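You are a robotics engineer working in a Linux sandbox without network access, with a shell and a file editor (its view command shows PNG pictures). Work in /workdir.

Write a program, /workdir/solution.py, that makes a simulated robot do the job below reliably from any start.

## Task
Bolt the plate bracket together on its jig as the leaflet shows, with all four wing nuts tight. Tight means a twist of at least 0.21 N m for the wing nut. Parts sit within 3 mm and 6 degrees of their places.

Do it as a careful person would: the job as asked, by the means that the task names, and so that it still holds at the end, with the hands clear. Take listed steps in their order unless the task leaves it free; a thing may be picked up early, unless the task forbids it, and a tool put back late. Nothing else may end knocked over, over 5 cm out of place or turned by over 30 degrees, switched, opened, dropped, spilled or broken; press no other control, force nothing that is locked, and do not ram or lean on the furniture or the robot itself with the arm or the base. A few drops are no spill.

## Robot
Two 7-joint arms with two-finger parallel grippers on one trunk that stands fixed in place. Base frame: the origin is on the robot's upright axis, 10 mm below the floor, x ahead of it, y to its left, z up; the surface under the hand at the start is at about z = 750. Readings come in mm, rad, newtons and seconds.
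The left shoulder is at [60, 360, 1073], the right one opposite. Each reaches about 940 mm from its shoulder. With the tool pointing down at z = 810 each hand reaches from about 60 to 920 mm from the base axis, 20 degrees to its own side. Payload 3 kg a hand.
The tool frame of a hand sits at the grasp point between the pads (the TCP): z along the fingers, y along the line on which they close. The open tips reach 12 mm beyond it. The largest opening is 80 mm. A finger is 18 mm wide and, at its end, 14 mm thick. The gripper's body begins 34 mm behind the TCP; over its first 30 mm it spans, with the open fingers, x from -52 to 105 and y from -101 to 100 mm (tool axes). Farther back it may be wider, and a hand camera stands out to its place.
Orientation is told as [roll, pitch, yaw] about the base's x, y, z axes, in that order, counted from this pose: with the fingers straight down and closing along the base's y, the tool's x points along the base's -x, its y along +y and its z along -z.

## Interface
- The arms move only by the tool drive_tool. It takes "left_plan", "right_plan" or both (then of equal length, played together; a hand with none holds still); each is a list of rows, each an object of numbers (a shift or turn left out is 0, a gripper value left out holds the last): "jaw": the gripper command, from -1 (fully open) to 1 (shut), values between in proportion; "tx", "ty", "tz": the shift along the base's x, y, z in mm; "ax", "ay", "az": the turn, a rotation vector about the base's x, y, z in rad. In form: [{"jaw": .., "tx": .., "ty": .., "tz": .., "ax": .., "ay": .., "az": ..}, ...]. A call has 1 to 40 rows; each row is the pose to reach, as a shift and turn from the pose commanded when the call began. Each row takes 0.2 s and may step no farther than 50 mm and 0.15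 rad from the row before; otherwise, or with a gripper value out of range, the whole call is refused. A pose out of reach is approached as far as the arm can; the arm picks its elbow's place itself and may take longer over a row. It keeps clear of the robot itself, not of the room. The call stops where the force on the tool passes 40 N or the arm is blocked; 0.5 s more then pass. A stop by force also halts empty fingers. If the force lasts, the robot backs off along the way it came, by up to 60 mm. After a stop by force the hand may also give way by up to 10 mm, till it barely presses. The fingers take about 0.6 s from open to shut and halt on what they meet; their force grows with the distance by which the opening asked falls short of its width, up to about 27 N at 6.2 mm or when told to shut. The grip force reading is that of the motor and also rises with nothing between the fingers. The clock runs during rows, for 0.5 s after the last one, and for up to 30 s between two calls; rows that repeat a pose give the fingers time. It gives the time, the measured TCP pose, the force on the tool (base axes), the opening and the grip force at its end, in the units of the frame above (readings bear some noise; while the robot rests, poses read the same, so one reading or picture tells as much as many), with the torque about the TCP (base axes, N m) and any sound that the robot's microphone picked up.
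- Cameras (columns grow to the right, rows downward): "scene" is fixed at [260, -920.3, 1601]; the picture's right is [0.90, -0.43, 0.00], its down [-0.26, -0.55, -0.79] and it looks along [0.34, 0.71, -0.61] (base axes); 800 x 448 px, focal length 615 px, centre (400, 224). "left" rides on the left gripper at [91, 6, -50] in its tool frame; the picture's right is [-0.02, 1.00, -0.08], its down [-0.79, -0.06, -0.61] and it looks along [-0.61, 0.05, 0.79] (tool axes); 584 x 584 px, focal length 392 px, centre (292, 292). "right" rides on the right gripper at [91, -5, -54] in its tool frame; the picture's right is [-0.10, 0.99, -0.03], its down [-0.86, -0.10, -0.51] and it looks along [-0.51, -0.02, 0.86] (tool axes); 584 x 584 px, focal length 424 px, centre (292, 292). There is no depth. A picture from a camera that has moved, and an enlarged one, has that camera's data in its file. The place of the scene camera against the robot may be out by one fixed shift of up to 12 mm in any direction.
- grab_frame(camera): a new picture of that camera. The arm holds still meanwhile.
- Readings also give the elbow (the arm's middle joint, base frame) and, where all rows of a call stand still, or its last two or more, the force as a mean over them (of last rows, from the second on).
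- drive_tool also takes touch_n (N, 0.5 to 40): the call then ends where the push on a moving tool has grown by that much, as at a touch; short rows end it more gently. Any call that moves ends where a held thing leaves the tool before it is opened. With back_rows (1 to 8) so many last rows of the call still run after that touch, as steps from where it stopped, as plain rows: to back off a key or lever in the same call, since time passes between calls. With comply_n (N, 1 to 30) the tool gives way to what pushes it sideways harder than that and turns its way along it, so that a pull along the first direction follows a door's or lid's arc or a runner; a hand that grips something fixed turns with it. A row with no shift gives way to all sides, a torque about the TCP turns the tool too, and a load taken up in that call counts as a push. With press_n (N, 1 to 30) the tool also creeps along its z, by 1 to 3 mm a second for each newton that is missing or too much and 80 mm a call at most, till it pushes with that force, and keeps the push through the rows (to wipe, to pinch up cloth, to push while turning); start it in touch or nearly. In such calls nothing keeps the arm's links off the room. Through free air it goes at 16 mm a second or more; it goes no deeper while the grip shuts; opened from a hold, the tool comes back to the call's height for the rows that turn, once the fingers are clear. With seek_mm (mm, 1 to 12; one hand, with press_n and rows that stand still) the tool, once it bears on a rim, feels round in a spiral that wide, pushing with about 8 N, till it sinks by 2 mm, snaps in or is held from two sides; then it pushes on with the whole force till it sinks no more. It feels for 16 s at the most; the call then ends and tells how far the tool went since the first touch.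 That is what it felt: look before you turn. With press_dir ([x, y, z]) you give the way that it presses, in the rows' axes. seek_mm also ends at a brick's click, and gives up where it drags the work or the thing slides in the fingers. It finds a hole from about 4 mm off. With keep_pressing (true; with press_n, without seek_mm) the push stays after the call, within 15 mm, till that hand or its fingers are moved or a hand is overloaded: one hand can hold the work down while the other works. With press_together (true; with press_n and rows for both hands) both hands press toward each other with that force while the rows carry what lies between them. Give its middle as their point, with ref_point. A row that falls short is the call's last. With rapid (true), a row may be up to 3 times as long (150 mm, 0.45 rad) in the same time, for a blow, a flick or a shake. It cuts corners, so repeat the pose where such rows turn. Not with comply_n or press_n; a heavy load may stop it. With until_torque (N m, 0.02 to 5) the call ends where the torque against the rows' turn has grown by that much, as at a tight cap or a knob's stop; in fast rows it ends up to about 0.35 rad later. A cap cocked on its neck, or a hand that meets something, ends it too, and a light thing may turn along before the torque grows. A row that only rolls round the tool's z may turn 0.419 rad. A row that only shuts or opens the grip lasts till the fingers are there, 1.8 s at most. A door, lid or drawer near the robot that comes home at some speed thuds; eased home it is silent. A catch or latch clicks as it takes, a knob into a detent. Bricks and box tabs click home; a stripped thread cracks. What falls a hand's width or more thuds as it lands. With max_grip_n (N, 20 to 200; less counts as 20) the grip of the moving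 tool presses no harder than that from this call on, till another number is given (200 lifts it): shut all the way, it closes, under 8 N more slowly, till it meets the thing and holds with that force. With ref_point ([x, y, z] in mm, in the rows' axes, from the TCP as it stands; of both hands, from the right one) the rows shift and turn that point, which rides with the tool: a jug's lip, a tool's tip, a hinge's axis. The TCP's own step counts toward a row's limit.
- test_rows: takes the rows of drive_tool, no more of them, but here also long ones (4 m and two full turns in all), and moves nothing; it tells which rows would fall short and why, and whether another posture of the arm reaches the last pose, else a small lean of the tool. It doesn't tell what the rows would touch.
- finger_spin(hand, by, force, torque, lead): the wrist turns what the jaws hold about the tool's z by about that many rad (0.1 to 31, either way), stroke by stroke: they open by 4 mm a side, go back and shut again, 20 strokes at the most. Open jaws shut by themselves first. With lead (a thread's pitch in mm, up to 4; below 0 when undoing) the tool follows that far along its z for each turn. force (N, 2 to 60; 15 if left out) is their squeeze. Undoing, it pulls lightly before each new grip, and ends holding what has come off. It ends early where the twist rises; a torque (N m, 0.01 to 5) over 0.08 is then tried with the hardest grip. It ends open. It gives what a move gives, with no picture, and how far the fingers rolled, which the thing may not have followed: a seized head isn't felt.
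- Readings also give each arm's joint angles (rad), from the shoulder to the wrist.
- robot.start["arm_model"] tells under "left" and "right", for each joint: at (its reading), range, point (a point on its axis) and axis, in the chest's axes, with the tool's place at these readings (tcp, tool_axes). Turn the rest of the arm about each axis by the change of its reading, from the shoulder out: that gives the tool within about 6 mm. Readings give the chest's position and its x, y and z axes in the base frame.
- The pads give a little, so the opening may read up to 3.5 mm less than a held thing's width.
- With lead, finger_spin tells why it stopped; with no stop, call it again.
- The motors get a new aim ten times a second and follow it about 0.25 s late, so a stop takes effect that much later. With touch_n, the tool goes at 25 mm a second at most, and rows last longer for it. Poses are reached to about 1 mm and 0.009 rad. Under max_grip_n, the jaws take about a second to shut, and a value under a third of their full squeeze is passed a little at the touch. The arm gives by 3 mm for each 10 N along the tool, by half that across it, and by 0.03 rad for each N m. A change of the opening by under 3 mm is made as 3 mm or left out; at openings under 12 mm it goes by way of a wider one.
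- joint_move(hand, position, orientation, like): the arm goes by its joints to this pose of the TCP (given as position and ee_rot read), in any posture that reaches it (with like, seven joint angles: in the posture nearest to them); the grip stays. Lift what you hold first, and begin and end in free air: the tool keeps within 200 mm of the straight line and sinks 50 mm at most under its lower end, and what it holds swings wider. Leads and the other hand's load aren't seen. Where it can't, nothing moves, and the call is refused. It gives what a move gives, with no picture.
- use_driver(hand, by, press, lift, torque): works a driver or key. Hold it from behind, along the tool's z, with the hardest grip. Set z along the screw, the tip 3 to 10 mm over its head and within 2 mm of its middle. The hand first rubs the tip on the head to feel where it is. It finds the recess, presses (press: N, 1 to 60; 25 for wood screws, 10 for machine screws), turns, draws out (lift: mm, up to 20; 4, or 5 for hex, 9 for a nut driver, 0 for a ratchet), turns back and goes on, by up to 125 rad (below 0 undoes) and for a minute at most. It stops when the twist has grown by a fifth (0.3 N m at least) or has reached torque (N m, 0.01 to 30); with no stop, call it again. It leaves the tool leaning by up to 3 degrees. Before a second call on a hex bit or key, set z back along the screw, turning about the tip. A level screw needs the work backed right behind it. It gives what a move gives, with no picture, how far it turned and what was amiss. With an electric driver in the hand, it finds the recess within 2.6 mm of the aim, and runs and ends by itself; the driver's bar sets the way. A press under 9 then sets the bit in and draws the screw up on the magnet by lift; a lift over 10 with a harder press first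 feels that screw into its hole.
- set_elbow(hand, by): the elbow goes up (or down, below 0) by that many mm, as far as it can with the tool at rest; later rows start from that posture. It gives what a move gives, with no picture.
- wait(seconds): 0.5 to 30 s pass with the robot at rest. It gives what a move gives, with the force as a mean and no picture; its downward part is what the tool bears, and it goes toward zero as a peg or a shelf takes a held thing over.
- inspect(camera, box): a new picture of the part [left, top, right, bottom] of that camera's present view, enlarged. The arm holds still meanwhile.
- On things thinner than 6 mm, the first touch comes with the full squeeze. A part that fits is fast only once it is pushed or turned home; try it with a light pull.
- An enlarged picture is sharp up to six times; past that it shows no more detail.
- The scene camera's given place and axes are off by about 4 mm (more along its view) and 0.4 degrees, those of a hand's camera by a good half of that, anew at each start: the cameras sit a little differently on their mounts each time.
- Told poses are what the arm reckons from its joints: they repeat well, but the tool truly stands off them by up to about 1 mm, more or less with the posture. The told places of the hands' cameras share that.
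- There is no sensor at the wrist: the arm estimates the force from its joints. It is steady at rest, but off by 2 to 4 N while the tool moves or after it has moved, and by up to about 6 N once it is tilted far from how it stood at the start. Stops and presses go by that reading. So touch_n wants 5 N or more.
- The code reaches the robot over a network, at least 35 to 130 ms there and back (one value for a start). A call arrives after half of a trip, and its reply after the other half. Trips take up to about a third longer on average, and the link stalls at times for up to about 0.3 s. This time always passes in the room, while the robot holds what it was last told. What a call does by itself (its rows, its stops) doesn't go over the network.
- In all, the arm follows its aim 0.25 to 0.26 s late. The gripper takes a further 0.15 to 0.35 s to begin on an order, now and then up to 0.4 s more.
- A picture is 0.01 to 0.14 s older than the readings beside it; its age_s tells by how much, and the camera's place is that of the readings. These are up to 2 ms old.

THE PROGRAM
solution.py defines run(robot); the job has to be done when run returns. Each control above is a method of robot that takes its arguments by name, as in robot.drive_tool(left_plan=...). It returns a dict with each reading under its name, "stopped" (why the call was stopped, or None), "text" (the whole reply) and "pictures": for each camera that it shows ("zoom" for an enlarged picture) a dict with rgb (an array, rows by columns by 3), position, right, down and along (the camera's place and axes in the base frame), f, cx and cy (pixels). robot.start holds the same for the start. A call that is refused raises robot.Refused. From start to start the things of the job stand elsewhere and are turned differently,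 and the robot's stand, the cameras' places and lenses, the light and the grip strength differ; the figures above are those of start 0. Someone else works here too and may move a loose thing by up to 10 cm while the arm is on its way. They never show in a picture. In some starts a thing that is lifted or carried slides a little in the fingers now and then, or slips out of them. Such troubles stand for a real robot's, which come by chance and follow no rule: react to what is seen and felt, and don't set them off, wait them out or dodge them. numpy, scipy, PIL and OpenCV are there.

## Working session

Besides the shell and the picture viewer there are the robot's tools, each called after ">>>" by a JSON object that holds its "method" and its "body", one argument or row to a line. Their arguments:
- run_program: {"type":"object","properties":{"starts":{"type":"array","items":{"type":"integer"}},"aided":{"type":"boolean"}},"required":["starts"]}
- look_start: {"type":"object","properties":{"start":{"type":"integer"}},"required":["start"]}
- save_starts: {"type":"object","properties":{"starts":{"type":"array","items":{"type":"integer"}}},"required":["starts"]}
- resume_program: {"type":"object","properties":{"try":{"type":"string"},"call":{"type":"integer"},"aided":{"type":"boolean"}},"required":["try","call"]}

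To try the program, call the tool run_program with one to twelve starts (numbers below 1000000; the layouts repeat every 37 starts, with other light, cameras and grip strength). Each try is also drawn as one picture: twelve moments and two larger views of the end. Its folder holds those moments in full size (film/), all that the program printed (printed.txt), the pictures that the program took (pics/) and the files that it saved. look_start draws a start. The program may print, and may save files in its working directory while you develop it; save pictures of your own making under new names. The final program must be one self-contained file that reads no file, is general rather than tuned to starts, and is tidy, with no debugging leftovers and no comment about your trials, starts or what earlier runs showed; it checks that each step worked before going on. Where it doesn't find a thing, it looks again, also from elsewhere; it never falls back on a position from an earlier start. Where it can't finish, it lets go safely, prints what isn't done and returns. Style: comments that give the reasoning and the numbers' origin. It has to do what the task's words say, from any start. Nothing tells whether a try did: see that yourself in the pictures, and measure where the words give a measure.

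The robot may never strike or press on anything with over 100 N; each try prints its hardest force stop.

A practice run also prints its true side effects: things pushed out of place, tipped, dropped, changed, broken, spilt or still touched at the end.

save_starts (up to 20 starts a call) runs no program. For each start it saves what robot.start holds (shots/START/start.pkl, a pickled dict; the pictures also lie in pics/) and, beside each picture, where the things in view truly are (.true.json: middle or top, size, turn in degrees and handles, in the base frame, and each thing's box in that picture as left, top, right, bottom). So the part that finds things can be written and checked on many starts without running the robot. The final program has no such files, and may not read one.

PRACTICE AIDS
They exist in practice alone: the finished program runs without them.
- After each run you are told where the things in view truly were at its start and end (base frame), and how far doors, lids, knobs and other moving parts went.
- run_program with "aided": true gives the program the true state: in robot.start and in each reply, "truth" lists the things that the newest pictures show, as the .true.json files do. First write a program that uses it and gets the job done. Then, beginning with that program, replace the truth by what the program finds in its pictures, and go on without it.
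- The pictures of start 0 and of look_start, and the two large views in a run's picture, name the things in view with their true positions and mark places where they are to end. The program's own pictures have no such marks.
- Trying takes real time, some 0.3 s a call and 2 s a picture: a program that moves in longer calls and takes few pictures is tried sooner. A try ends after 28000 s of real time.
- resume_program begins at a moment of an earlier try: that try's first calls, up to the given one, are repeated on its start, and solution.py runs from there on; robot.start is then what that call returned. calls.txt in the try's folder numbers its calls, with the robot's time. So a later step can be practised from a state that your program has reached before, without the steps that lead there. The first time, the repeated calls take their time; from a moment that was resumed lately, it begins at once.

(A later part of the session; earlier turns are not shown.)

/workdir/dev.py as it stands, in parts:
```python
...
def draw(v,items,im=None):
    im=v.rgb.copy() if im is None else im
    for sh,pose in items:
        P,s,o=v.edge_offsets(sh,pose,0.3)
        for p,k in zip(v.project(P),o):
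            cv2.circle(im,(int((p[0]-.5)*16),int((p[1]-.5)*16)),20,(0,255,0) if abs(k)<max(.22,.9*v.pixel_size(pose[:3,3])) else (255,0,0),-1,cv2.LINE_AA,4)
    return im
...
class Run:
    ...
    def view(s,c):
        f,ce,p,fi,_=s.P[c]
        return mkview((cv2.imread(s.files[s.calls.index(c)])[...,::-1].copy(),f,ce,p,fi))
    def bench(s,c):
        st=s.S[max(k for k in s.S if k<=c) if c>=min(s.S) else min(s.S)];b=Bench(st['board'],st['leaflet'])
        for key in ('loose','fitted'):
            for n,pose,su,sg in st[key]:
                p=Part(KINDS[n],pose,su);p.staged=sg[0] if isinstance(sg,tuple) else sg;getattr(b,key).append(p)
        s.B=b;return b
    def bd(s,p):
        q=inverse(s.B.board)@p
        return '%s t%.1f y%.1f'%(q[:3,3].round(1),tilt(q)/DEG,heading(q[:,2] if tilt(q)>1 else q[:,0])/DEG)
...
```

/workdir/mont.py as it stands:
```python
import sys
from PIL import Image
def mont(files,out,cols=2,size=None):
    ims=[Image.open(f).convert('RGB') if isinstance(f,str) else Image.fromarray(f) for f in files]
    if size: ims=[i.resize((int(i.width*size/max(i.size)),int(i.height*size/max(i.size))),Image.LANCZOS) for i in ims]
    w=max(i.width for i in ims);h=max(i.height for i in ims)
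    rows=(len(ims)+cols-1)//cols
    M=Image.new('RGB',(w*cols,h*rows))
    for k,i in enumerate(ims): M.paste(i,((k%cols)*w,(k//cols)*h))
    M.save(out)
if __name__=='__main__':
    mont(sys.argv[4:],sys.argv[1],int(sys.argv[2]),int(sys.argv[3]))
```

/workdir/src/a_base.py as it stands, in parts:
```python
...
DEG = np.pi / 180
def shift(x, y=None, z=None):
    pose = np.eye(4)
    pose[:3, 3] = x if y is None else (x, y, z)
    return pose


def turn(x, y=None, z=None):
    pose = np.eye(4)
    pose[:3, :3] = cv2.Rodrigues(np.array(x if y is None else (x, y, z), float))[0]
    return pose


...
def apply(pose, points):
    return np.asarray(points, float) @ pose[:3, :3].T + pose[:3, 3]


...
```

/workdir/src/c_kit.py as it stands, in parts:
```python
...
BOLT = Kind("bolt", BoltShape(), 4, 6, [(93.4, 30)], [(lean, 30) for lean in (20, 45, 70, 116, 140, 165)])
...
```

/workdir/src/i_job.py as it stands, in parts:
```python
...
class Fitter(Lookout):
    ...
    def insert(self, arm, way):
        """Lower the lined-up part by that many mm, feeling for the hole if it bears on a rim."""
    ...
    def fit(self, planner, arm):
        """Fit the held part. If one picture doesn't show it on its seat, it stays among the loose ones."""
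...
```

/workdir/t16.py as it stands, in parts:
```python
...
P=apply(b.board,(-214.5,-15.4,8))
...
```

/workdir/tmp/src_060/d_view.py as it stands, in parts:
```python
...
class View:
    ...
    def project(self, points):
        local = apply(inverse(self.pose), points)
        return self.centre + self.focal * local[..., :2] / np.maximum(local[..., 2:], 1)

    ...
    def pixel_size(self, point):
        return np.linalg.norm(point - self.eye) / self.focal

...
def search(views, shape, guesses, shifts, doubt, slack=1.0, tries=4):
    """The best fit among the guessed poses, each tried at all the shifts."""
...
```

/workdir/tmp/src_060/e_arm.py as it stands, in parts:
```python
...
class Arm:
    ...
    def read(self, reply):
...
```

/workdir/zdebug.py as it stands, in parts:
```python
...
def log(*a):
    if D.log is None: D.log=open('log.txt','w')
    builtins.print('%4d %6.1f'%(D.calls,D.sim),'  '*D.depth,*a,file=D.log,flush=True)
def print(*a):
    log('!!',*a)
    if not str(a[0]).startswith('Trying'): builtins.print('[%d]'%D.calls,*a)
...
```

>>> {"method": "run_program", "body": {
  "starts": [333,335,336,340,341,343,344,346]
}}

```text
start 333: the program ran to its end; ended at 2497 s after 1215 calls; force stops 0; side effects: none; picture: runs/060_start333/film.png
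truly, at the start (base frame, mm): slim bracket plate middle [661.0, 45.0, 765.0], turned 86.0 degrees; grey felt liner middle [779.0, 233.0, 766.0], turned 168.0 degrees; slim bracket plate middle [787.0, 346.0, 765.0], turned 180.0 degrees; long bolt middle [781.0, -261.0, 769.0], turned 5.0 degrees; white spacer middle [776.0, -341.0, 758.0], turned 27.0 degrees; wide washer middle [694.0, -132.0, 761.0], turned -75.0 degrees; long bolt middle [838.0, -283.0, 769.0], turned -4.0 degrees; white spacer middle [585.0, -257.0, 758.0], turned -120.0 degrees; wide washer middle [688.0, -190.0, 761.0], turned 97.0 degrees; long bolt middle [589.0, -180.0, 769.0], turned 27.0 degrees; white spacer middle [864.0, -148.0, 758.0], turned 98.0 degrees; wide washer middle [682.0, -248.0, 761.0], turned 72.0 degrees; long bolt middle [738.0, -106.0, 769.0], turned -83.0 degrees; white spacer middle [843.0, -336.0, 758.0], turned -103.0 degrees; wide washer middle [676.0, -304.0, 761.0], turned -98.0 degrees; wing nut middle [599.0, -332.0, 756.0], turned 22.0 degrees
truly, at the end (base frame, mm): slim bracket plate middle [796.0, 29.0, 773.0], turned 85.0 degrees; grey felt liner middle [796.0, 29.0, 777.0], turned 85.0 degrees; slim bracket plate middle [796.0, 28.0, 797.0], turned 85.0 degrees; wide washer middle [787.0, -61.0, 800.0], turned -5.0 degrees; long bolt middle [805.0, 118.0, 787.0], turned 72.0 degrees; white spacer middle [804.0, 118.0, 788.0], turned 132.0 degrees; wide washer middle [805.0, 118.0, 800.0], turned -75.0 degrees; long bolt middle [787.0, -61.0, 787.0], turned -48.0 degrees; wing nut middle [805.0, 118.0, 809.0], turned -162.0 degrees; wing nut middle [787.0, -61.0, 809.0], turned -173.0 degrees; wing nut middle [793.0, -1.0, 809.0], turned -179.0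 degrees; wing nut middle [799.0, 58.0, 809.0], turned -136.0 degrees; label middle [669.0, -677.0, 816.0], turned -96.0 degrees; label feeder middle [709.0, -681.0, 778.0], turned -96.0 degrees; mailer left inner wall middle [630.0, -830.0, 743.0], turned to -0.0 degrees (shut 90.0, open 0.0); mailer left wall top middle [630.0, -864.0, 743.0], turned to -0.0 degrees (shut 90.0, open 0.0)
truly, parts that move: mailer left inner wall turns from 90 (shut) to 0 (open) degrees: -0 at the start, -0 to -0 on the way, -0 at the end; mailer left wall top turns from 90 (shut) to 0 (open) degrees: -0 at the start, -0 to -0 on the way, -0 at the end
[1213] The bracket is bolted together, with all four wing nuts tight.
[1215] fitted 19 real 3410 MB 459

start 335: the program ran to its end; ended at 1818 s after 915 calls; force stops 0; side effects: none; picture: runs/060_start335/film.png
truly, at the start (base frame, mm): slim bracket plate middle [630.0, 230.0, 774.0], turned 95.0 degrees; grey felt liner middle [710.0, 442.0, 775.0], turned 166.0 degrees; slim bracket plate middle [696.0, 554.0, 774.0], turned 4.0 degrees; long bolt middle [589.0, 175.0, 778.0], turned -56.0 degrees; white spacer middle [534.0, 143.0, 757.0], turned -84.0 degrees; wide washer middle [701.0, 69.0, 769.0], turned -88.0 degrees; long bolt middle [853.0, 356.0, 778.0], turned -22.0 degrees; white spacer middle [829.0, -151.0, 757.0], turned -168.0 degrees; wide washer middle [707.0, 10.0, 769.0], turned -69.0 degrees; long bolt middle [597.0, -98.0, 778.0], turned 161.0 degrees; white spacer middle [640.0, -79.0, 766.0], turned 35.0 degrees; wide washer middle [714.0, -47.0, 769.0], turned 112.0 degrees; long bolt middle [850.0, 160.0, 778.0], turned -136.0 degrees; white spacer middle [641.0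, -157.0, 766.0], turned 166.0 degrees; wide washer middle [720.0, -104.0, 769.0], turned 110.0 degrees; wing nut middle [770.0, 20.0, 765.0], turned -120.0 degrees
truly, at the end (base frame, mm): slim bracket plate middle [767.0, 247.0, 782.0], turned 96.0 degrees; grey felt liner middle [767.0, 247.0, 785.0], turned 97.0 degrees; slim bracket plate middle [767.0, 247.0, 805.0], turned -83.0 degrees; long bolt middle [777.0, 158.0, 796.0], turned -95.0 degrees; white spacer middle [764.0, 277.0, 796.0], turned -144.0 degrees; long bolt middle [764.0, 277.0, 796.0], turned -34.0 degrees; white spacer middle [757.0, 336.0, 796.0], turned -23.0 degrees; long bolt middle [757.0, 336.0, 796.0], turned -156.0 degrees; wide washer middle [757.0, 336.0, 808.0], turned 142.0 degrees; wing nut middle [764.0, 277.0, 817.0], turned -142.0 degrees; wing nut middle [757.0, 336.0, 817.0], turned -122.0 degrees; wing nut middle [770.0, 217.0, 817.0], turned -137.0 degrees; wing nut middle [777.0, 158.0, 817.0], turned -150.0 degrees; mailer left front ear middle [692.0, -687.0, 751.0], turned to -0.0 degrees (shut 90.0, open 0.0); label middle [791.0, -470.0, 824.0], turned -84.0 degrees; mailer left inner wall middle [769.0, -599.0, 751.0], turned to 0.0 degrees (shut 90.0, open 0.0)
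truly, parts that move: mailer left front ear turns from 90 (shut) to 0 (open) degrees: -0 at the start, -0 to -0 on the way, -0 at the end; mailer left inner wall turns from 90 (shut) to 0 (open) degrees: 0 at the start, 0 to 0 on the way, 0 at the end
[913] The bracket is bolted together, with all four wing nuts tight.
[915] fitted 19 real 2801 MB 454

start 336: the program ran to its end; ended at 2155 s after 1022 calls; force stops 0; side effects: none; picture: runs/060_start336/film.png
truly, at the start (base frame, mm): slim bracket plate middle [576.0, 227.0, 756.0], turned 86.0 degrees; grey felt liner middle [680.0, 421.0, 757.0], turned 163.0 degrees; slim bracket plate middle [694.0, 535.0, 756.0], turned 180.0 degrees; long bolt middle [682.0, 21.0, 760.0], turned -166.0 degrees; white spacer middle [620.0, -153.0, 749.0], turned 156.0 degrees; wide washer middle [614.0, 55.0, 752.0], turned -105.0 degrees; long bolt middle [460.0, -47.0, 751.0], turned -123.0 degrees; white spacer middle [780.0, 119.0, 749.0], turned 177.0 degrees; wide washer middle [611.0, -3.0, 752.0], turned 90.0 degrees; long bolt middle [671.0, 60.0, 760.0], turned -172.0 degrees; white spacer middle [629.0, 244.0, 749.0], turned -98.0 degrees; wide washer middle [606.0, -61.0, 752.0], turned -96.0 degrees; long bolt middle [811.0, 158.0, 760.0], turned -69.0 degrees; white spacer middle [546.0, 5.0, 749.0], turned -55.0 degrees; wide washer middle [603.0, -118.0, 752.0], turned -101.0 degrees; wing nut middle [709.0, 3.0, 747.0], turned 109.0 degrees
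truly, at the end (base frame, mm): slim bracket plate middle [711.0, 218.0, 788.0], turned 87.0 degrees; grey felt liner middle [710.0, 218.0, 768.0], turned 87.0 degrees; long bolt middle [708.0, 189.0, 778.0], turned 135.0 degrees; wide washer middle [709.0, 188.0, 790.0], turned -143.0 degrees; white spacer middle [712.0, 248.0, 779.0], turned -170.0 degrees; wide washer middle [712.0, 248.0, 790.0], turned 117.0 degrees; long bolt middle [704.0, 129.0, 778.0], turned 133.0 degrees; white spacer middle [705.0, 129.0, 779.0], turned -123.0 degrees; wide washer middle [705.0, 128.0, 790.0], turned -80.0 degrees; long bolt middle [717.0, 308.0, 778.0], turned -107.0 degrees; white spacer middle [709.0, 188.0, 779.0], turned -34.0 degrees; wide washer middle [716.0, 308.0, 790.0], turned -63.0 degrees; wing nut middle [708.0, 189.0, 799.0], turned -123.0 degrees; wing nut middle [713.0, 248.0, 799.0], turned 37.0 degrees; wing nut middle [717.0, 308.0, 799.0], turned 21.0 degrees; wing nut middle [704.0, 129.0, 799.0], turned -163.0 degrees
[1020] The bracket is bolted together, with all four wing nuts tight.
[1022] fitted 19 real 3178 MB 444

start 340: the program ran to its end; ended at 1709 s after 716 calls; force stops 0; side effects: none; picture: runs/060_start340/film.png
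truly, at the start (base frame, mm): slim bracket plate middle [662.0, 197.0, 770.0], turned 93.0 degrees; grey felt liner middle [755.0, 397.0, 771.0], turned 157.0 degrees; slim bracket plate middle [762.0, 509.0, 770.0], turned -20.0 degrees; long bolt middle [809.0, -124.0, 774.0], turned 91.0 degrees; white spacer middle [636.0, 22.0, 762.0], turned -73.0 degrees; wide washer middle [717.0, 28.0, 765.0], turned -77.0 degrees; long bolt middle [670.0, -22.0, 774.0], turned -54.0 degrees; white spacer middle [889.0, -108.0, 762.0], turned 101.0 degrees; wide washer middle [717.0, -30.0, 765.0], turned 98.0 degrees; long bolt middle [806.0, -14.0, 774.0], turned 127.0 degrees; white spacer middle [685.0, -171.0, 762.0], turned 26.0 degrees; wide washer middle [718.0, -88.0, 765.0], turned 103.0 degrees; long bolt middle [732.0, -199.0, 765.0], turned -148.0 degrees; white spacer middle [874.0, -166.0, 762.0], turned 121.0 degrees; wide washer middle [718.0, -146.0, 765.0], turned 104.0 degrees; wing nut middle [623.0, -97.0, 761.0], turned -164.0 degrees
truly, at the end (base frame, mm): slim bracket plate middle [801.0, 199.0, 779.0], turned 91.0 degrees; grey felt liner middle [801.0, 198.0, 783.0], turned 90.0 degrees; slim bracket plate middle [762.0, 509.0, 770.0], turned -20.0 degrees; long bolt middle [800.0, 289.0, 794.0], turned 101.0 degrees; white spacer middle [802.0, 108.0, 792.0], turned -60.0 degrees; wide washer middle [717.0, 28.0, 765.0], turned -77.0 degrees; long bolt middle [801.0, 109.0, 792.0], turned 30.0 degrees; white spacer middle [889.0, -108.0, 762.0], turned 101.0 degrees; wide washer middle [717.0, -30.0, 765.0], turned 98.0 degrees; long bolt middle [801.0, 169.0, 792.0], turned 91.0 degrees; white spacer middle [801.0, 169.0, 793.0],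 turned 60.0 degrees; wide washer middle [718.0, -88.0, 765.0], turned 103.0 degrees; long bolt middle [800.0, 229.0, 792.0], turned -89.0 degrees; white spacer middle [800.0, 228.0, 794.0], turned -164.0 degrees; wide washer middle [718.0, -146.0, 765.0], turned 104.0 degrees; wing nut middle [625.0, -97.0, 760.0], turned -164.0 degrees
[714] Not finished: too many tries have failed. Parts still to fit: {'spacer': 2, 'plate': 1, 'washer': 4, 'wing nut': 4}. Wing nuts tight: 0 of 4.
[716] fitted 8 real 2848 MB 431

start 341: the program ran to its end; ended at 1817 s after 899 calls; force stops 0; side effects: none; picture: runs/060_start341/film.png
truly, at the start (base frame, mm): slim bracket plate middle [520.0, 70.0, 773.0], turned -96.0 degrees; grey felt liner middle [640.0, 263.0, 774.0], turned 5.0 degrees; slim bracket plate middle [647.0, 366.0, 773.0], turned 12.0 degrees; long bolt middle [748.0, -147.0, 768.0], turned -170.0 degrees; white spacer middle [439.0, 63.0, 766.0], turned -133.0 degrees; wide washer middle [552.0, -105.0, 769.0], turned 98.0 degrees; long bolt middle [622.0, -250.0, 777.0], turned 86.0 degrees; white spacer middle [398.0, -275.0, 766.0], turned 162.0 degrees; wide washer middle [546.0, -162.0, 769.0], turned -112.0 degrees; long bolt middle [550.0, -310.0, 777.0], turned 52.0 degrees; white spacer middle [379.0, -188.0, 757.0], turned -105.0 degrees; wide washer middle [540.0, -221.0, 769.0], turned -107.0 degrees; long bolt middle [544.0, -333.0, 768.0], turned -116.0 degrees; white spacer middle [470.0, -83.0, 766.0], turned 77.0 degrees; wide washer middle [534.0, -277.0, 769.0], turned -87.0 degrees; wing nut middle [404.0, -116.0, 756.0], turned 33.0 degrees
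truly, at the end (base frame, mm): slim bracket plate middle [655.0, 55.0, 781.0], turned -96.0 degrees; grey felt liner middle [655.0, 56.0, 785.0], turned -96.0 degrees; slim bracket plate middle [655.0, 55.0, 805.0], turned -96.0 degrees; long bolt middle [645.0, -34.0, 795.0], turned 132.0 degrees; wide washer middle [664.0, 145.0, 807.0], turned -100.0 degrees; white spacer middle [663.0, 144.0, 796.0], turned -21.0 degrees; long bolt middle [664.0, 145.0, 795.0], turned -108.0 degrees; wide washer middle [658.0, 85.0, 807.0], turned -68.0 degrees; wing nut middle [664.0, 145.0, 816.0], turned -167.0 degrees; label middle [524.0, -650.0, 824.0], turned -96.0 degrees; label feeder middle [565.0, -654.0, 786.0], turned -96.0 degrees; mailer left inner wall middle [544.0, -803.0, 750.0], turned to 0.0 degrees (shut 90.0, open 0.0); mailer left front ear middle [434.0, -845.0, 750.0], turned to -0.0 degrees (shut 90.0, open 0.0); mailer left wall top middle [531.0, -835.0, 750.0], turned to 0.0 degrees (shut 90.0, open 0.0); mailer left outer wall middle [518.0, -868.0, 750.0], turned to -0.0 degrees (shut 90.0, open 0.0)
truly, parts that move: mailer left inner wall turns from 90 (shut) to 0 (open) degrees: 0 at the start, 0 to 0 on the way, 0 at the end; mailer left front ear turns from 90 (shut) to 0 (open) degrees: -0 at the start, -0 to -0 on the way, -0 at the end; mailer left wall top turns from 90 (shut) to 0 (open) degrees: 0 at the start, 0 to 0 on the way, 0 at the end; mailer left outer wall turns from 90 (shut) to 0 (open) degrees: -0 at the start, -0 to -0 on the way, -0 at the end
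[897] The bracket is bolted together, with all four wing nuts tight.
[899] fitted 19 real 2737 MB 449

start 343: the program ran to its end; ended at 1816 s after 950 calls; force stops 0; side effects: none; picture: runs/060_start343/film.png
truly, at the start (base frame, mm): slim bracket plate middle [609.0, 149.0, 772.0], turned 87.0 degrees; grey felt liner middle [710.0, 348.0, 773.0], turned 155.0 degrees; slim bracket plate middle [722.0, 453.0, 772.0], turned 167.0 degrees; long bolt middle [541.0, 79.0, 776.0], turned -51.0 degrees; white spacer middle [823.0, -151.0, 764.0], turned 63.0 degrees; wide washer middle [650.0, -24.0, 767.0], turned 69.0 degrees; long bolt middle [770.0, -63.0, 776.0], turned -179.0 degrees; white spacer middle [818.0, -203.0, 764.0], turned -117.0 degrees; wide washer middle [648.0, -81.0, 767.0], turned 104.0 degrees; long bolt middle [667.0, 32.0, 776.0], turned -121.0 degrees; white spacer middle [829.0, 154.0, 764.0], turned 4.0 degrees; wide washer middle [645.0, -139.0, 767.0], turned 99.0 degrees; long bolt middle [693.0, -61.0, 776.0], turned -32.0 degrees; white spacer middle [601.0, -238.0, 764.0], turned 82.0 degrees; wide washer middle [642.0, -197.0, 767.0], turned 90.0 degrees; wing nut middle [521.0, -120.0, 763.0], turned -12.0 degrees
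truly, at the end (base frame, mm): slim bracket plate middle [744.0, 142.0, 780.0], turned 87.0 degrees; grey felt liner middle [744.0, 142.0, 784.0], turned 87.0 degrees; slim bracket plate middle [743.0, 142.0, 804.0], turned 88.0 degrees; white spacer middle [747.0, 232.0, 794.0], turned 88.0 degrees; long bolt middle [748.0, 232.0, 794.0], turned 135.0 degrees; white spacer middle [739.0, 52.0, 794.0], turned 25.0 degrees; wide washer middle [745.0, 173.0, 806.0], turned 132.0 degrees; long bolt middle [745.0, 173.0, 794.0], turned -106.0 degrees; wide washer middle [748.0, 233.0, 806.0], turned 118.0 degrees; wing nut middle [742.0, 113.0, 815.0], turned -167.0 degrees; wing nut middle [748.0, 232.0, 815.0], turned -150.0 degrees; wing nut middle [739.0, 53.0, 815.0], turned -151.0 degrees; wing nut middle [745.0, 173.0, 815.0], turned -155.0 degrees; label middle [654.0, -569.0, 823.0], turned -93.0 degrees; mailer left inner wall middle [613.0, -693.0, 749.0], turned to 0.0 degrees (shut 90.0, open 0.0); mailer left front ear middle [522.0, -768.0, 749.0], turned to -0.0 degrees (shut 90.0, open 0.0)
truly, parts that move: mailer left inner wall turns from 90 (shut) to 0 (open) degrees: 0 at the start, 0 to 0 on the way, 0 at the end; mailer left front ear turns from 90 (shut) to 0 (open) degrees: -0 at the start, -0 to -0 on the way, -0 at the end
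[947] The bracket is bolted together, with all four wing nuts tight.
[950] fitted 19 real 2718 MB 439

start 344: the program ran to its end; ended at 1993 s after 985 calls; force stops 0; side effects: none; picture: runs/060_start344/film.png
truly, at the start (base frame, mm): slim bracket plate middle [612.0, 149.0, 774.0], turned 93.0 degrees; grey felt liner middle [704.0, 353.0, 775.0], turned 3.0 degrees; slim bracket plate middle [698.0, 457.0, 774.0], turned 167.0 degrees; long bolt middle [765.0, -167.0, 778.0], turned -28.0 degrees; white spacer middle [531.0, -22.0, 766.0], turned -94.0 degrees; wide washer middle [668.0, -21.0, 769.0], turned 100.0 degrees; long bolt middle [847.0, 29.0, 778.0], turned -145.0 degrees; white spacer middle [521.0, -139.0, 757.0], turned 143.0 degrees; wide washer middle [669.0, -79.0, 769.0], turned 74.0 degrees; long bolt middle [563.0, -122.0, 778.0], turned 142.0 degrees; white spacer middle [847.0, 123.0, 766.0], turned -149.0 degrees; wide washer middle [670.0, -137.0, 769.0], turned 87.0 degrees; long bolt middle [651.0, -218.0, 778.0], turned -46.0 degrees; white spacer middle [837.0, -117.0, 766.0], turned 152.0 degrees; wide washer middle [672.0, -195.0, 769.0], turned -110.0 degrees; wing nut middle [836.0, 169.0, 765.0], turned -5.0 degrees
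truly, at the end (base frame, mm): slim bracket plate middle [748.0, 151.0, 782.0], turned 92.0 degrees; grey felt liner middle [748.0, 151.0, 786.0], turned -88.0 degrees; slim bracket plate middle [749.0, 151.0, 805.0], turned 92.0 degrees; long bolt middle [746.0, 241.0, 796.0], turned 19.0 degrees; white spacer middle [751.0, 62.0, 796.0], turned -73.0 degrees; wide washer middle [751.0, 61.0, 808.0], turned 106.0 degrees; long bolt middle [748.0, 181.0, 796.0], turned -100.0 degrees; white spacer middle [750.0, 121.0, 796.0], turned 166.0 degrees; white spacer middle [748.0, 181.0, 796.0], turned -154.0 degrees; white spacer middle [745.0, 241.0, 796.0], turned -175.0 degrees; wide washer middle [746.0, 241.0, 808.0], turned -90.0 degrees; wing nut middle [746.0, 241.0, 817.0], turned 19.0 degrees; wing nut middle [751.0, 61.0, 817.0], turned -169.0 degrees; wing nut middle [748.0, 181.0, 817.0], turned -168.0 degrees; wing nut middle [749.0, 121.0, 817.0], turned -171.0 degrees; label middle [711.0, -565.0, 824.0], turned -89.0 degrees
[983] The bracket is bolted together, with all four wing nuts tight.
[985] fitted 19 real 3158 MB 457

start 346: the program ran to its end; ended at 2167 s after 1089 calls; force stops 0; side effects: none; picture: runs/060_start346/film.png
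truly, at the start (base frame, mm): slim bracket plate middle [501.0, 158.0, 774.0], turned 89.0 degrees; grey felt liner middle [594.0, 355.0, 775.0], turned 172.0 degrees; slim bracket plate middle [604.0, 464.0, 774.0], turned -162.0 degrees; long bolt middle [760.0, -148.0, 754.0], turned -140.0 degrees; white spacer middle [414.0, -191.0, 767.0], turned 4.0 degrees; wide washer middle [549.0, -12.0, 770.0], turned 85.0 degrees; long bolt middle [717.0, 22.0, 778.0], turned 108.0 degrees; white spacer middle [485.0, -34.0, 767.0], turned 124.0 degrees; wide washer middle [548.0, -70.0, 770.0], turned -90.0 degrees; long bolt middle [670.0, 10.0, 778.0], turned 51.0 degrees; white spacer middle [736.0, -219.0, 767.0], turned -25.0 degrees; wide washer middle [547.0, -128.0, 770.0], turned -101.0 degrees; long bolt middle [579.0, 1.0, 778.0], turned 79.0 degrees; white spacer middle [399.0, -111.0, 758.0], turned -145.0 degrees; wide washer middle [547.0, -186.0, 770.0], turned 91.0 degrees; wing nut middle [736.0, 101.0, 765.0], turned 135.0 degrees
truly, at the end (base frame, mm): slim bracket plate middle [635.0, 157.0, 782.0], turned 89.0 degrees; grey felt liner middle [635.0, 157.0, 786.0], turned 90.0 degrees; slim bracket plate middle [635.0, 157.0, 806.0], turned 89.0 degrees; long bolt middle [637.0, 247.0, 796.0], turned -162.0 degrees; long bolt middle [635.0, 127.0, 796.0], turned 79.0 degrees; white spacer middle [635.0, 67.0, 797.0], turned 120.0 degrees; long bolt middle [635.0, 66.0, 796.0], turned 18.0 degrees; long bolt middle [636.0, 187.0, 796.0], turned -163.0 degrees; wide washer middle [636.0, 247.0, 808.0], turned 123.0 degrees; wing nut middle [637.0, 247.0, 817.0], turned -135.0 degrees; wing nut middle [636.0, 187.0, 817.0], turned -166.0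 degrees; wing nut middle [635.0, 66.0, 817.0], turned -177.0 degrees; wing nut middle [635.0, 127.0, 817.0], turned -171.0 degrees; label middle [573.0, -558.0, 825.0], turned -91.0 degrees; label feeder middle [613.0, -558.0, 787.0], turned -91.0 degrees; mailer left inner wall middle [536.0, -683.0, 751.0], turned to 0.0 degrees (shut 90.0, open 0.0)
truly, parts that move: mailer left inner wall turns from 90 (shut) to 0 (open) degrees: 0 at the start, 0 to 0 on the way, 0 at the end
[1086] The bracket is bolted together, with all four wing nuts tight.
[1089] fitted 19 real 2997 MB 458
```

```bash
cd /workdir && cat > sb <<'E'
#!/bin/bash
# sb RUN : setbacks of all starts
for d in /workdir/runs/$1_start*; do echo -n "== ${d##*start}: "; grep -E '!!|note_fitted' $d/log.txt | sed -E 's/ +/ /g; s/Trying again: //; s/ real.*//; s/^ ?([0-9]+) [0-9.]+ /\1 /; s/^[0-9]+ note_fitted -> [a-z ]+([0-9]+)/#\1/; s/!! the (left|right) arm was stopped.*INJECTED./INJ/; s/!! .*held thing left.*/SLIP/; s/!! //; s/the fingers //; s/ is where one was seen.//; s/The bracket is.*/DONE/' | cut -c1-60 | awk '/^#/{n=$0;next}{printf "%s%s; ",n?n" ":"",$0;n=""}'; echo; done
E
chmod +x sb; ./sb 060; W=140 ./lg 060 340 225 345 | grep -v "survey\|see_jig" | head -70
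```

```text
== 333: #2 167 the bolt has slid in the fingers.; #9 409 didn't take the spacer as planned.; #16 664 the wing nut isn't where it was let go.; 689 the wing nut isn't where it was let go.; 735 the wing nut isn't seen on its bolt.; 747 no wing nut; #17 850 the wing nut isn't where it was let go.; #18 990 the wing nut isn't where it was let go.; #19 1213 DONE; 1215 fitted 19; 
== 335: #19 913 DONE; 915 fitted 19; 
== 336: #6 226 didn't take the spacer as planned.; #11 343 SLIP; #15 433 SLIP; #16 520 the wing nut can't be moved as it lies.; #17 612 the wing nut can't be moved as it lies.; 623 no wing nut was found that can be taken.; #19 1020 DONE; 1022 fitted 19; 
== 340: #8 282 SLIP; 714 Not finished: too many tries have failed. Parts still to; 716 fitted 8; 
== 341: #14 401 the washer has slid in the fingers.; #19 897 DONE; 899 fitted 19; 
== 343: #6 231 didn't take the spacer as planned.; #19 947 DONE; 950 fitted 19; 
== 344: #1 119 the bolt has slid in the fingers.; #19 983 DONE; 985 fitted 19; 
== 346: #1 161 the bolt has slid in the fingers.; #2 210 SLIP; #3 345 the bolt has slid in the fingers.; #15 602 SLIP; #19 1086 DONE; 1089 fitted 19; 
227 measure -> left [-163.3 -175.1 0.71] t0.2 y1.7 [0.89]
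227 move -> fit spacer at [-163.3 -175.1 0.04] t0.2 y1.7 cost 0.8 grip 0.3 L [-163.9 -174.7 16. ] lean6 roll0
231 lower -> 0.0 L [-163.9 -174.7 16. ] lean6 roll0
234 pick -> w 17.2 hold [1.3 -0.0 15.95]
236 check_hold -> [-0.1 -0.1 -0.37] [-0.2 0.1 0.48] [0.92]
238 line_up -> part at [2.7 -89.9 58.92] t0.1 y14.6 [0.92, 0.63]
239 lower -> 1.2 L [2.5 -89.6 45.13] lean6 roll2
242 fit -> ['[2.5 -89.3 31.78] t0.6 y14.0'] [0.98]
242 choose spacer [-90. 29.6]
246 measure -> left [3.1 -89.4 31.28] t0.7 y14.8 [0.98]
246 note_fitted -> spacer 7 real 539
246 choose spacer [-30. 29.6]
246 move -> fit spacer at [-114.9 -370.5 0.02] t0.1 y-3.7 cost 1.8 grip 1.4 L [-116.1 -370.1 15.86] lean13 roll25
246 move -> shift spacer at [73.7 -365.7 0.02] t0.2 y1.0 cost 4.9 grip 1.5 R [71.5 -366.3 18.71] lean22 roll2
246 move -> shift spacer at [89.0 -308.7 0.03] t0.2 y-4.3 cost 5.7 grip 2.4 R [85.8 -308.7 15.11] lean32 roll163
250 measure -> left [-115.2 -368.6 0.78] t0.3 y-18.5 [0.89]
250 move -> fit spacer at [-115.2 -368.6 0.05] t0.3 y-18.5 cost 1.8 grip 1.4 L [-116.5 -368.2 15.9 ] lean13 roll25
254 lower -> -0.0 L [-116.5 -368.2 15.9 ] lean13 roll25
257 pick -> w 17.2 hold [2.5 -0.0 15.66]
259 check_hold -> [-0.2 -0.2 -0.84] [0.0 0.4 0.14] [0.85]
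261 line_up -> part at [3.3 -28.2 58.97] t0.1 y15.0 [0.85, 0.55]
262 lower -> 1.6 L [1.6 -28.0 44.7 ] lean13 roll33
265 fit -> ['[1.7 -28.4 31.78] t1.0 y14.9'] [0.93]
265 choose spacer [-30. 29.6]
269 measure -> left [2.1 -28.5 31.45] t0.8 y0.7 [0.97]
269 note_fitted -> spacer 8 real 589
269 choose spacer [30. 29.6]
269 move -> shift spacer at [73.7 -365.7 0.02] t0.2 y1.0 cost 4.9 grip 1.5 R [71.5 -366.3 18.71] lean22 roll2
269 move -> shift spacer at [89.0 -308.7 0.03] t0.2 y-4.3 cost 5.7 grip 2.4 R [85.8 -308.7 15.11] lean32 roll163
274 measure -> right [73.9 -365.0 -0.22] t0.3 y1.0 [0.99]
274 move -> shift spacer at [73.9 -365.0 0.05] t0.3 y1.0 cost 4.9 grip 1.6 R [71.7 -365.5 18.71] lean22 roll2
278 lower -> 1.4 R [71.7 -365.5 18.71] lean22 roll2
281 pick -> w 15.8 hold [5.7 -0.0 19.23]
282 . {} F [-0.9, -0.5, 0.9] T [0.21, 0.04, -0.08] w 0.0 at [-93.1 -132.5 45.18] ['stopped in row 9 (right hand): the held thing left the to
282 !! Trying again: the right arm was stopped on its way: stopped in row 9 (right hand): the held thing left the tool
287 check_stack 
290 identify -> [-54.6 -185.9 8.39] spacer [-54.3 -185.0 0.08] t0.4 y5.5 []
290 choose spacer [30. 29.6]
290 move -> shift spacer at [89.0 -308.7 0.03] t0.2 y-4.3 cost 5.7 grip 2.4 R [85.8 -308.7 15.11] lean32 roll163
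290 move -> fit spacer at [-54.3 -185.0 0.06] t0.4 y5.5 cost 0.7 grip 0.3 L [-55.0 -184.9 16.03] lean6 roll27
294 measure -> left [-54.1 -185.3 0.56] t0.4 y-24.1 [0.81]
294 move -> fit spacer at [-54.1 -185.3 0.06] t0.4 y-24.1 cost 0.7 grip 0.3 L [-54.8 -185.3 16.02] lean6 roll27
302 lower -> -0.4 L [-54.8 -185.3 16.02] lean6 roll27
305 pick -> w 16.8 hold [1.0 -0.0 15.53]
307 check_hold -> [-0.2 -0.3 -0.65] [0.1 0.5 0.97] [0.94]
308 line_up -> part at [2.1 31.5 59.34] t0.1 y30.0 [0.94, 0.58]
309 lower -> 1.9 L [1.3 31.2 45.01] lean6 roll66
312 fit -> ['[1.8 30.9 32.36] t0.6 y29.7'] [0.99]
312 choose spacer [30. 29.6]
316 measure -> left [1.8 31.1 32.45] t0.7 y29.0 [0.98]
316 move -> fit spacer at [1.8 31.1 31.98] t0.7 y29.0 cost 0.8 grip 0.4 L [1.8 31.0 47.98] lean0 roll-80
320 lower -> 0.2 L [1.8 31.0 47.98] lean0 roll-80
323 pick -> w 17.2 hold [-0.5 0.0 16.34]
325 check_hold -> [0.1 -0.0 0.08] [-0.1 0.1 0.16] [0.74]
326 line_up -> part at [1.0 30.1 59.51] t0.2 y30.1 [0.74, 0.63]
327 lower -> 2.0 L [1.3 30.7 46.33] lean1 roll-79
330 fit -> ['[1.5 30.5 32.77] t0.7 y30.2'] [0.99]
330 choose spacer [30. 29.6]
334 measure -> left [1.5 30.2 32.03] t0.7 y32.5 [0.97]
334 move -> fit spacer at [1.5 30.2 31.94] t0.7 y32.5 cost 0.8 grip 0.4 L [1.5 30.1 47.94] lean0 roll-50
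342 lower -> 0.3 L [1.5 30.1 47.94] lean0 roll-50
345 pick -> w 16.2 hold [-0.1 0.0 16.48]
```

```bash
cd /workdir && W=150 ./lg 060 340 166 223 | grep -v "survey\|see_jig\|move ->\|choose"; ./tr 060 340 180 187 | cut -c1-170; cat > tmp/t.py <<'E'
import re,glob,collections,numpy as np
X=[];N=[]
for f in sorted(glob.glob('/workdir/runs/0[4-6]*/log.txt')):
    L=open(f).read().split('\n');kind=None
    for i,l in enumerate(L):
        if m:=re.search(r'move -> fit ([a-z ]+) at',l): kind=m[1]
        if m:=re.search(r'line_up -> .* y(\S+) ',l): yaw=(float(m[1])+30)%60-30;seek=0;touch=0
        if 'seek_mm' in l: seek=1
        if 'touch_n' in l: touch=1
        if m:=re.search(r'lower -> (\S+) ',l): low=float(m[1])
        if kind=='bolt' and (m:=re.search(r"fit -> \['\[\s*(\S+)\s+(\S+)\s+([-\d.]+)\s*\] t(\S+) y(\S+)'\] \[([\d.]+)",l)):
            X.append((yaw,seek,low,float(m[3]),float(m[4]),(float(m[5])+30)%60-30,float(m[6])));N.append(f.split('/')[3]+' '+l.split()[0])
X=np.array(X);np.set_printoptions(suppress=True,linewidth=200)
print(len(X));print(np.percentile(X,[0,2,10,50,90,98,100],axis=0).round(1))
for n,x in zip(N,X):
    if abs(x[0])>1 or x[1] or x[2]>2 or x[3]>19 or abs(x[5])>4: print(n,x.round(1))
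E
python3 tmp/t.py
```

```text
168 lower -> 0.0 L [-140.7 -239.5 37.01] lean0 roll-56
171 pick -> w 4.3 hold [0.5 0.0 37.15]
174 check_hold -> [-2.3 -0.2 0.44] [0.1 1.1 2.32] [0.64]
175 line_up -> part at [0.7 90.6 24.55] t0.3 y0.1 [0.64, 0.6]
176 . {'touch_n': 8.0} F [-2.3, -1.9, 2.0] T [0.25, -0.2, 0.07] w 4.6 at [2.8 92.4 58.72] ['stopped in row 4 (left hand): the force on the tool change
177 lower -> 4.3 L [1.4 92.8 54.34] lean1 roll-83
178 . {'press_n': 6, 'seek_mm': 2.5} F [-3.3, -1.0, 1.3] T [0.19, -0.23, -0.05] w 4.6 at [1.9 90.8 57.52] ['the left tool went since the first touch: 
179 . {'touch_n': 8.0} F [-3.0, -0.8, 1.1] T [0.18, -0.28, 0.0] w 4.6 at [1.7 90.9 57.32] ['stopped in row 2 (left hand): the force on the tool change
179 lower -> 2.9 L [1.9 90.8 54.34] lean1 roll-83
183 note_fitted -> bolt 4 real 434
183 fit -> ['[1.1 91.0 17.9 ] t0.9 y0.1'] [0.53]
187 measure -> left [-137.4 -0.9 13.46] t0.1 y2.7 [0.87]
191 lower -> -0.7 L [-137.4 -0.9 19.89] lean0 roll-72
194 pick -> w 54.8 hold [0.0 -0. 5.78]
196 check_hold -> [-0.4 -0.2 -0.46] [-0.2 0.1 -0.02] [0.72]
197 line_up -> part at [1.4 0.4 59.51] t0.2 y0.5 [0.72]
198 lower -> 1.9 L [1.3 1.1 27.07] lean0 roll-77
201 note_fitted -> plate 5 real 463
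201 fit -> ['[1.7 1.0 23.66] t0.9 y0.5'] [0.81]
205 measure -> left [-42.6 198.5 13.47] t0.4 y66.7 [0.83]
209 lower -> 0.3 L [-42.6 198.5 23.8 ] lean0 roll-26
212 pick -> w 55.1 hold [-0.0 0.0 10.6 ]
214 check_hold -> [-0.4 0.1 -0.95] [0.3 0.2 -0.14] [0.95]
215 line_up -> part at [1.3 0.3 59.07] t0.1 y-0.0 [0.95]
216 lower -> 2.2 L [1.0 1.2 36.79] lean0 roll-77
219 fit -> ['[1.8 0.7 27.06] t0.9 y-0.1'] [0.69]
223 measure -> left [1.7 0.2 26.34] t0.9 y0.0 [0.81]
223 note_fitted -> liner 6 real 494
180 354.8 l at [1.5 91.1 57.3] r-83 err [-0.1 1.7 -1.5] [0.2 0.1 -0.1] F [-5. -4.9 4.2] 0.02 w 4.6 
181 356.5 l at [1.3 91.2 57.3] r-83 err [0.1 1.6 -1.5] [0.3 0.1 -0.1] F [-3. -1.6 0. ] 0.02 w 15.5 
182 358.2 l at [1.8 92.7 91. ] r-83 err [-0.4 0.1 0.2] [0.2 0.1 -0.1] F [-1.3 -1.1 0. ] 0.04 w 15.5 
184 362.0 l at [-123.1 58.1 217.8] r-95 err [-0.5 -0.1 0.4] [0. 0.1 -0.2] F [-2.9 -2.1 0. ] -0.04 w 69.6 
186 366.1 l at [-185.4 21.8 218.1] r-0 err [-0.1 0.1 0.5] [0.1 0.2 0. ] F [-2.4 0. 1. ] -0.03 w 69.6 
216
[[-0.5  0.   0.4 16.8  0.  -1.6  0.2]
 [-0.5  0.   0.8 17.2  0.  -1.   0.5]
 [-0.3  0.   1.3 17.5  0.1 -0.7  0.6]
 [ 0.   0.   1.8 18.1  0.3 -0.1  0.7]
 [ 0.3  1.   2.4 18.7  0.7  0.6  0.8]
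 [ 0.4  1.   4.1 19.2  1.4  1.1  0.8]
 [ 0.7  1.   4.4 19.8  1.7  1.9  0.9]]
041_start148 160 [ 0.4  1.   4.3 18.7  0.6  0.8  0.7]
041_start148 201 [-0.2  1.   4.4 18.7  0.3 -0.2  0.7]
041_start150 110 [ 0.1  0.   2.2 18.5  0.3  0.3  0.6]
041_start150 129 [-0.2  0.   2.3 18.5  0.2 -0.2  0.7]
041_start150 149 [-0.4  0.   2.2 18.4  1.3  0.4  0.6]
041_start150 205 [ 0.2  0.   2.8 19.   0.4  0.6  0.7]
041_start151 145 [ 0.1  0.   2.1 17.8  0.1  0.   0.7]
041_start153 179 [-0.1  0.   2.1 17.8  0.1  0.   0.8]
041_start156 178 [-0.2  0.   2.2 18.4  0.3 -0.4  0.8]
041_start156 216 [-0.2  0.   2.3 17.8  0.9  0.   0.6]
041_start161 168 [-0.2  1.   3.8 16.8  0.2 -0.5  0.7]
041_start163 195 [ 0.3  0.   2.4 18.1  0.1  0.   0.6]
041_start163 216 [-0.1  0.   2.4 17.8  0.3 -0.1  0.7]
044_start185 160 [ 0.4  1.   2.1 17.4  0.1 -0.9  0.6]
044_start186 199 [-0.4  0.   2.2 17.8  0.3  0.4  0.7]
044_start186 241 [ 0.   1.   2.  17.8  0.4  0.3  0.8]
044_start188 165 [-0.5  1.   4.3 17.3  0.8 -1.   0.2]
044_start189 144 [-0.2  0.   2.1 17.4  0.1  0.   0.7]
044_start189 240 [-0.1  1.   3.  17.4  0.9  0.4  0.7]
044_start191 109 [-0.5  0.   2.1 17.5  0.1 -0.7  0.7]
044_start191 167 [ 0.2  0.   2.2 18.   0.4 -0.4  0.7]
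044_start193 130 [ 0.   1.   1.3 18.   0.1 -0.4  0.6]
044_start195 124 [-0.2  1.   3.  18.7  0.3  1.   0.6]
044_start195 146 [-0.4  1.   4.2 18.7  0.3 -1.6  0.7]
044_start195 168 [ 0.3  1.   1.9 17.8  0.7 -1.2  0.6]
052_start224 180 [ 0.3  0.   2.4 18.6  0.2 -0.8  0.7]
052_start225 238 [ 0.   0.   2.2 18.2  0.4  0.   0.7]
052_start225 310 [-0.1  0.   2.1 18.7  0.5 -0.3  0.7]
052_start227 296 [ 0.   0.   2.3 17.3  0.1 -0.6  0.8]
052_start227 674 [ 0.5  1.   1.2 16.9  0.1 -0.7  0.8]
052_start230 256 [-0.4  0.   2.2 18.2  0.4 -0.8  0.7]
052_start234 204 [-0.4  0.   2.  18.4  0.  -0.5  0.7]
052_start235 244 [-0.3  0.   2.5 17.8  0.1 -0.3  0.7]
052_start235 374 [ 0.2  0.   2.2 17.8  0.2  0.3  0.7]
052_start236 298 [ 0.2  1.   1.6 17.9  0.4  0.6  0.6]
052_start236 369 [ 0.2  0.   2.3 17.9  0.1 -0.3  0.7]
052_start236 525 [ 0.2  1.   2.  17.8  0.2 -0.1  0.6]
052_start237 119 [ 0.1  0.   2.6 19.1  0.4 -0.7  0.7]
052_start237 139 [-0.4  0.   2.5 18.7  0.2 -1.   0.8]
052_start237 158 [-0.4  0.   2.2 18.5  0.2 -0.7  0.7]
052_start239 128 [-0.2  0.   2.  18.   0.4 -0.6  0.6]
052_start239 147 [ 0.   0.   2.  17.2  0.4 -0.2  0.7]
056_start259 124 [-0.2  0.   0.8 19.6  0.1  0.2  0.6]
056_start259 143 [ 0.   0.   1.6 19.4  0.2 -0.8  0.7]
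056_start259 207 [ 0.1  0.   2.7 19.2  0.3 -0.2  0.6]
056_start260 113 [-0.3  0.   2.4 16.9  1.1 -0.8  0.4]
056_start260 136 [ 0.1  0.   2.3 18.7  0.1 -0.7  0.8]
056_start260 237 [-0.2  0.   2.1 18.9  0.2 -0.7  0.8]
056_start263 130 [ 0.   0.   2.1 17.7  0.3  0.   0.8]
056_start265 171 [-0.2  1.   3.8 18.1  0.2  1.9  0.8]
056_start266 98 [-0.4  0.   2.3 18.5  0.2  0.3  0.6]
056_start266 140 [-0.1  1.   1.7 18.5  0.2  0.   0.8]
056_start269 215 [ 0.   0.   2.1 17.7  1.5  0.   0.6]
056_start270 119 [-0.1  1.   1.7 18.2  0.2 -0.8  0.8]
056_start270 161 [ 0.3  1.   1.6 18.1  0.6  1.   0.8]
059_start296 118 [-0.2  0.   2.3 17.9  1.3 -0.1  0.6]
059_start298 135 [ 0.5  0.   2.4 18.9  0.3  0.1  0.7]
059_start298 158 [ 0.   1.   4.3 18.6  0.5  1.8  0.7]
059_start299 291 [-0.1  1.   1.4 18.5  0.1  0.6  0.7]
059_start299 310 [-0.2  0.   2.2 18.8  0.3 -0.3  0.7]
059_start299 534 [-0.3  0.   2.  18.7  1.4 -0.1  0.6]
059_start303 175 [-0.1  0.   2.3 18.2  0.6 -0.1  0.7]
059_start304 124 [ 0.   1.   1.4 18.9  0.5  0.8  0.7]
059_start304 146 [ 0.1  1.   0.5 18.5  0.2 -0.2  0.7]
059_start306 183 [-0.2  1.   3.3 18.8  0.6 -0.3  0.8]
059_start307 166 [ 0.3  1.   0.9 18.4  0.2  0.2  0.9]
059_start309 142 [ 0.2  1.   1.4 18.4  0.6 -0.2  0.7]
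059_start309 242 [ 0.   1.   1.6 18.9  0.4 -0.8  0.8]
059_start309 400 [ 0.1  0.   2.2 18.6  0.3  0.2  0.7]
060_start333 134 [ 0.2  0.   2.3 17.6  0.2  0.   0.7]
060_start333 207 [ 0.3  0.   2.1 17.5  0.3  0.   0.7]
060_start333 247 [-0.2  0.   2.1 17.6  0.6 -0.1  0.8]
060_start335 140 [-0.2  1.   1.7 18.8  0.2  1.   0.8]
060_start336 160 [ 0.3  1.   3.9 18.2  0.3  1.1  0.8]
060_start340 97 [-0.3  0.   2.6 19.2  0.1  0.3  0.7]
060_start340 116 [-0.3  0.   2.2 18.3  1.1 -0.6  0.6]
060_start340 140 [ 0.   1.   1.5 18.2  0.2 -0.4  0.9]
060_start340 183 [ 0.1  1.   3.  17.9  0.9  0.1  0.5]
060_start341 124 [ 0.3  0.   2.7 19.2  0.3  0.3  0.7]
060_start341 143 [ 0.   0.   1.8 19.8  0.2 -0.1  0.7]
060_start341 162 [ 0.1  0.   1.7 19.3  0.1  0.1  0.7]
060_start341 181 [ 0.4  0.   2.5 17.2  0.6  0.5  0.4]
060_start343 124 [-0.2  1.   0.6 17.7  0.2 -0.3  0.8]
060_start344 176 [-0.2  1.   1.1 18.6  0.4  0.4  0.7]
060_start346 147 [-0.5  0.   2.3 18.2  0.2 -0.3  0.7]
060_start346 198 [-0.2  1.   1.7 17.8  0.2 -0.3  0.7]
```

```bash
cd /workdir && cat > tmp/t.py <<'E'
import sys; sys.path.insert(0,'/workdir')
from dev import *
R=Run('060_start340');b=R.bench(183)
ims=[]
for c in (174,183,140):
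    v=R.view(c);p=R.P[c][4][0]
    print(c,R.bd(p))
    for dz in (0,2) if c!=174 else (0,):
      out=[]
      for y in range(-30,30,6):
        q,s=fit([v],BOLT.shape,shift(0,0,dz)@p@turn(0,0,y*DEG),(.5,.5,.5,.02,.02,.03),1);out.append('%d:%.2f'%(y,s))
      print(dz,' '.join(out))
    ce=v.project(apply(p,(0,0,5)));h=int(15/v.pixel_size(p[:3,3]))
    ims.append(np.vstack([cv2.resize(cv2.getRectSubPix(im,(2*h,2*h),tuple(map(float,ce))),(400,400)) for im in (v.rgb,draw(v,[(BOLT.shape,p)]))]))
cv2.imwrite('tmp/m.jpg',np.hstack(ims)[...,::-1])
E
python3 tmp/t.py
```

```text
174 [ 0.1 88.2 34.7] t1.0 y-2.2
0 -30:0.61 -24:0.57 -18:0.51 -12:0.58 -6:0.58 0:0.58 6:0.56 12:0.59 18:0.71 24:0.68
183 [ 1.1 91.1 17.9] t0.9 y0.1
0 -30:0.48 -24:0.58 -18:0.48 -12:0.60 -6:0.60 0:0.59 6:0.61 12:0.49 18:0.57 24:0.56
2 -30:0.64 -24:0.50 -18:0.60 -12:0.57 -6:0.60 0:0.64 6:0.63 12:0.74 18:0.76 24:0.72
140 [ 1.4 30.8 18.2] t0.2 y59.6
0 -30:0.77 -24:0.69 -18:0.71 -12:0.75 -6:0.76 0:0.87 6:0.79 12:0.77 18:0.73 24:0.68
2 -30:0.75 -24:0.71 -18:0.71 -12:0.71 -6:0.80 0:0.83 6:0.74 12:0.75 18:0.72 24:0.71
```

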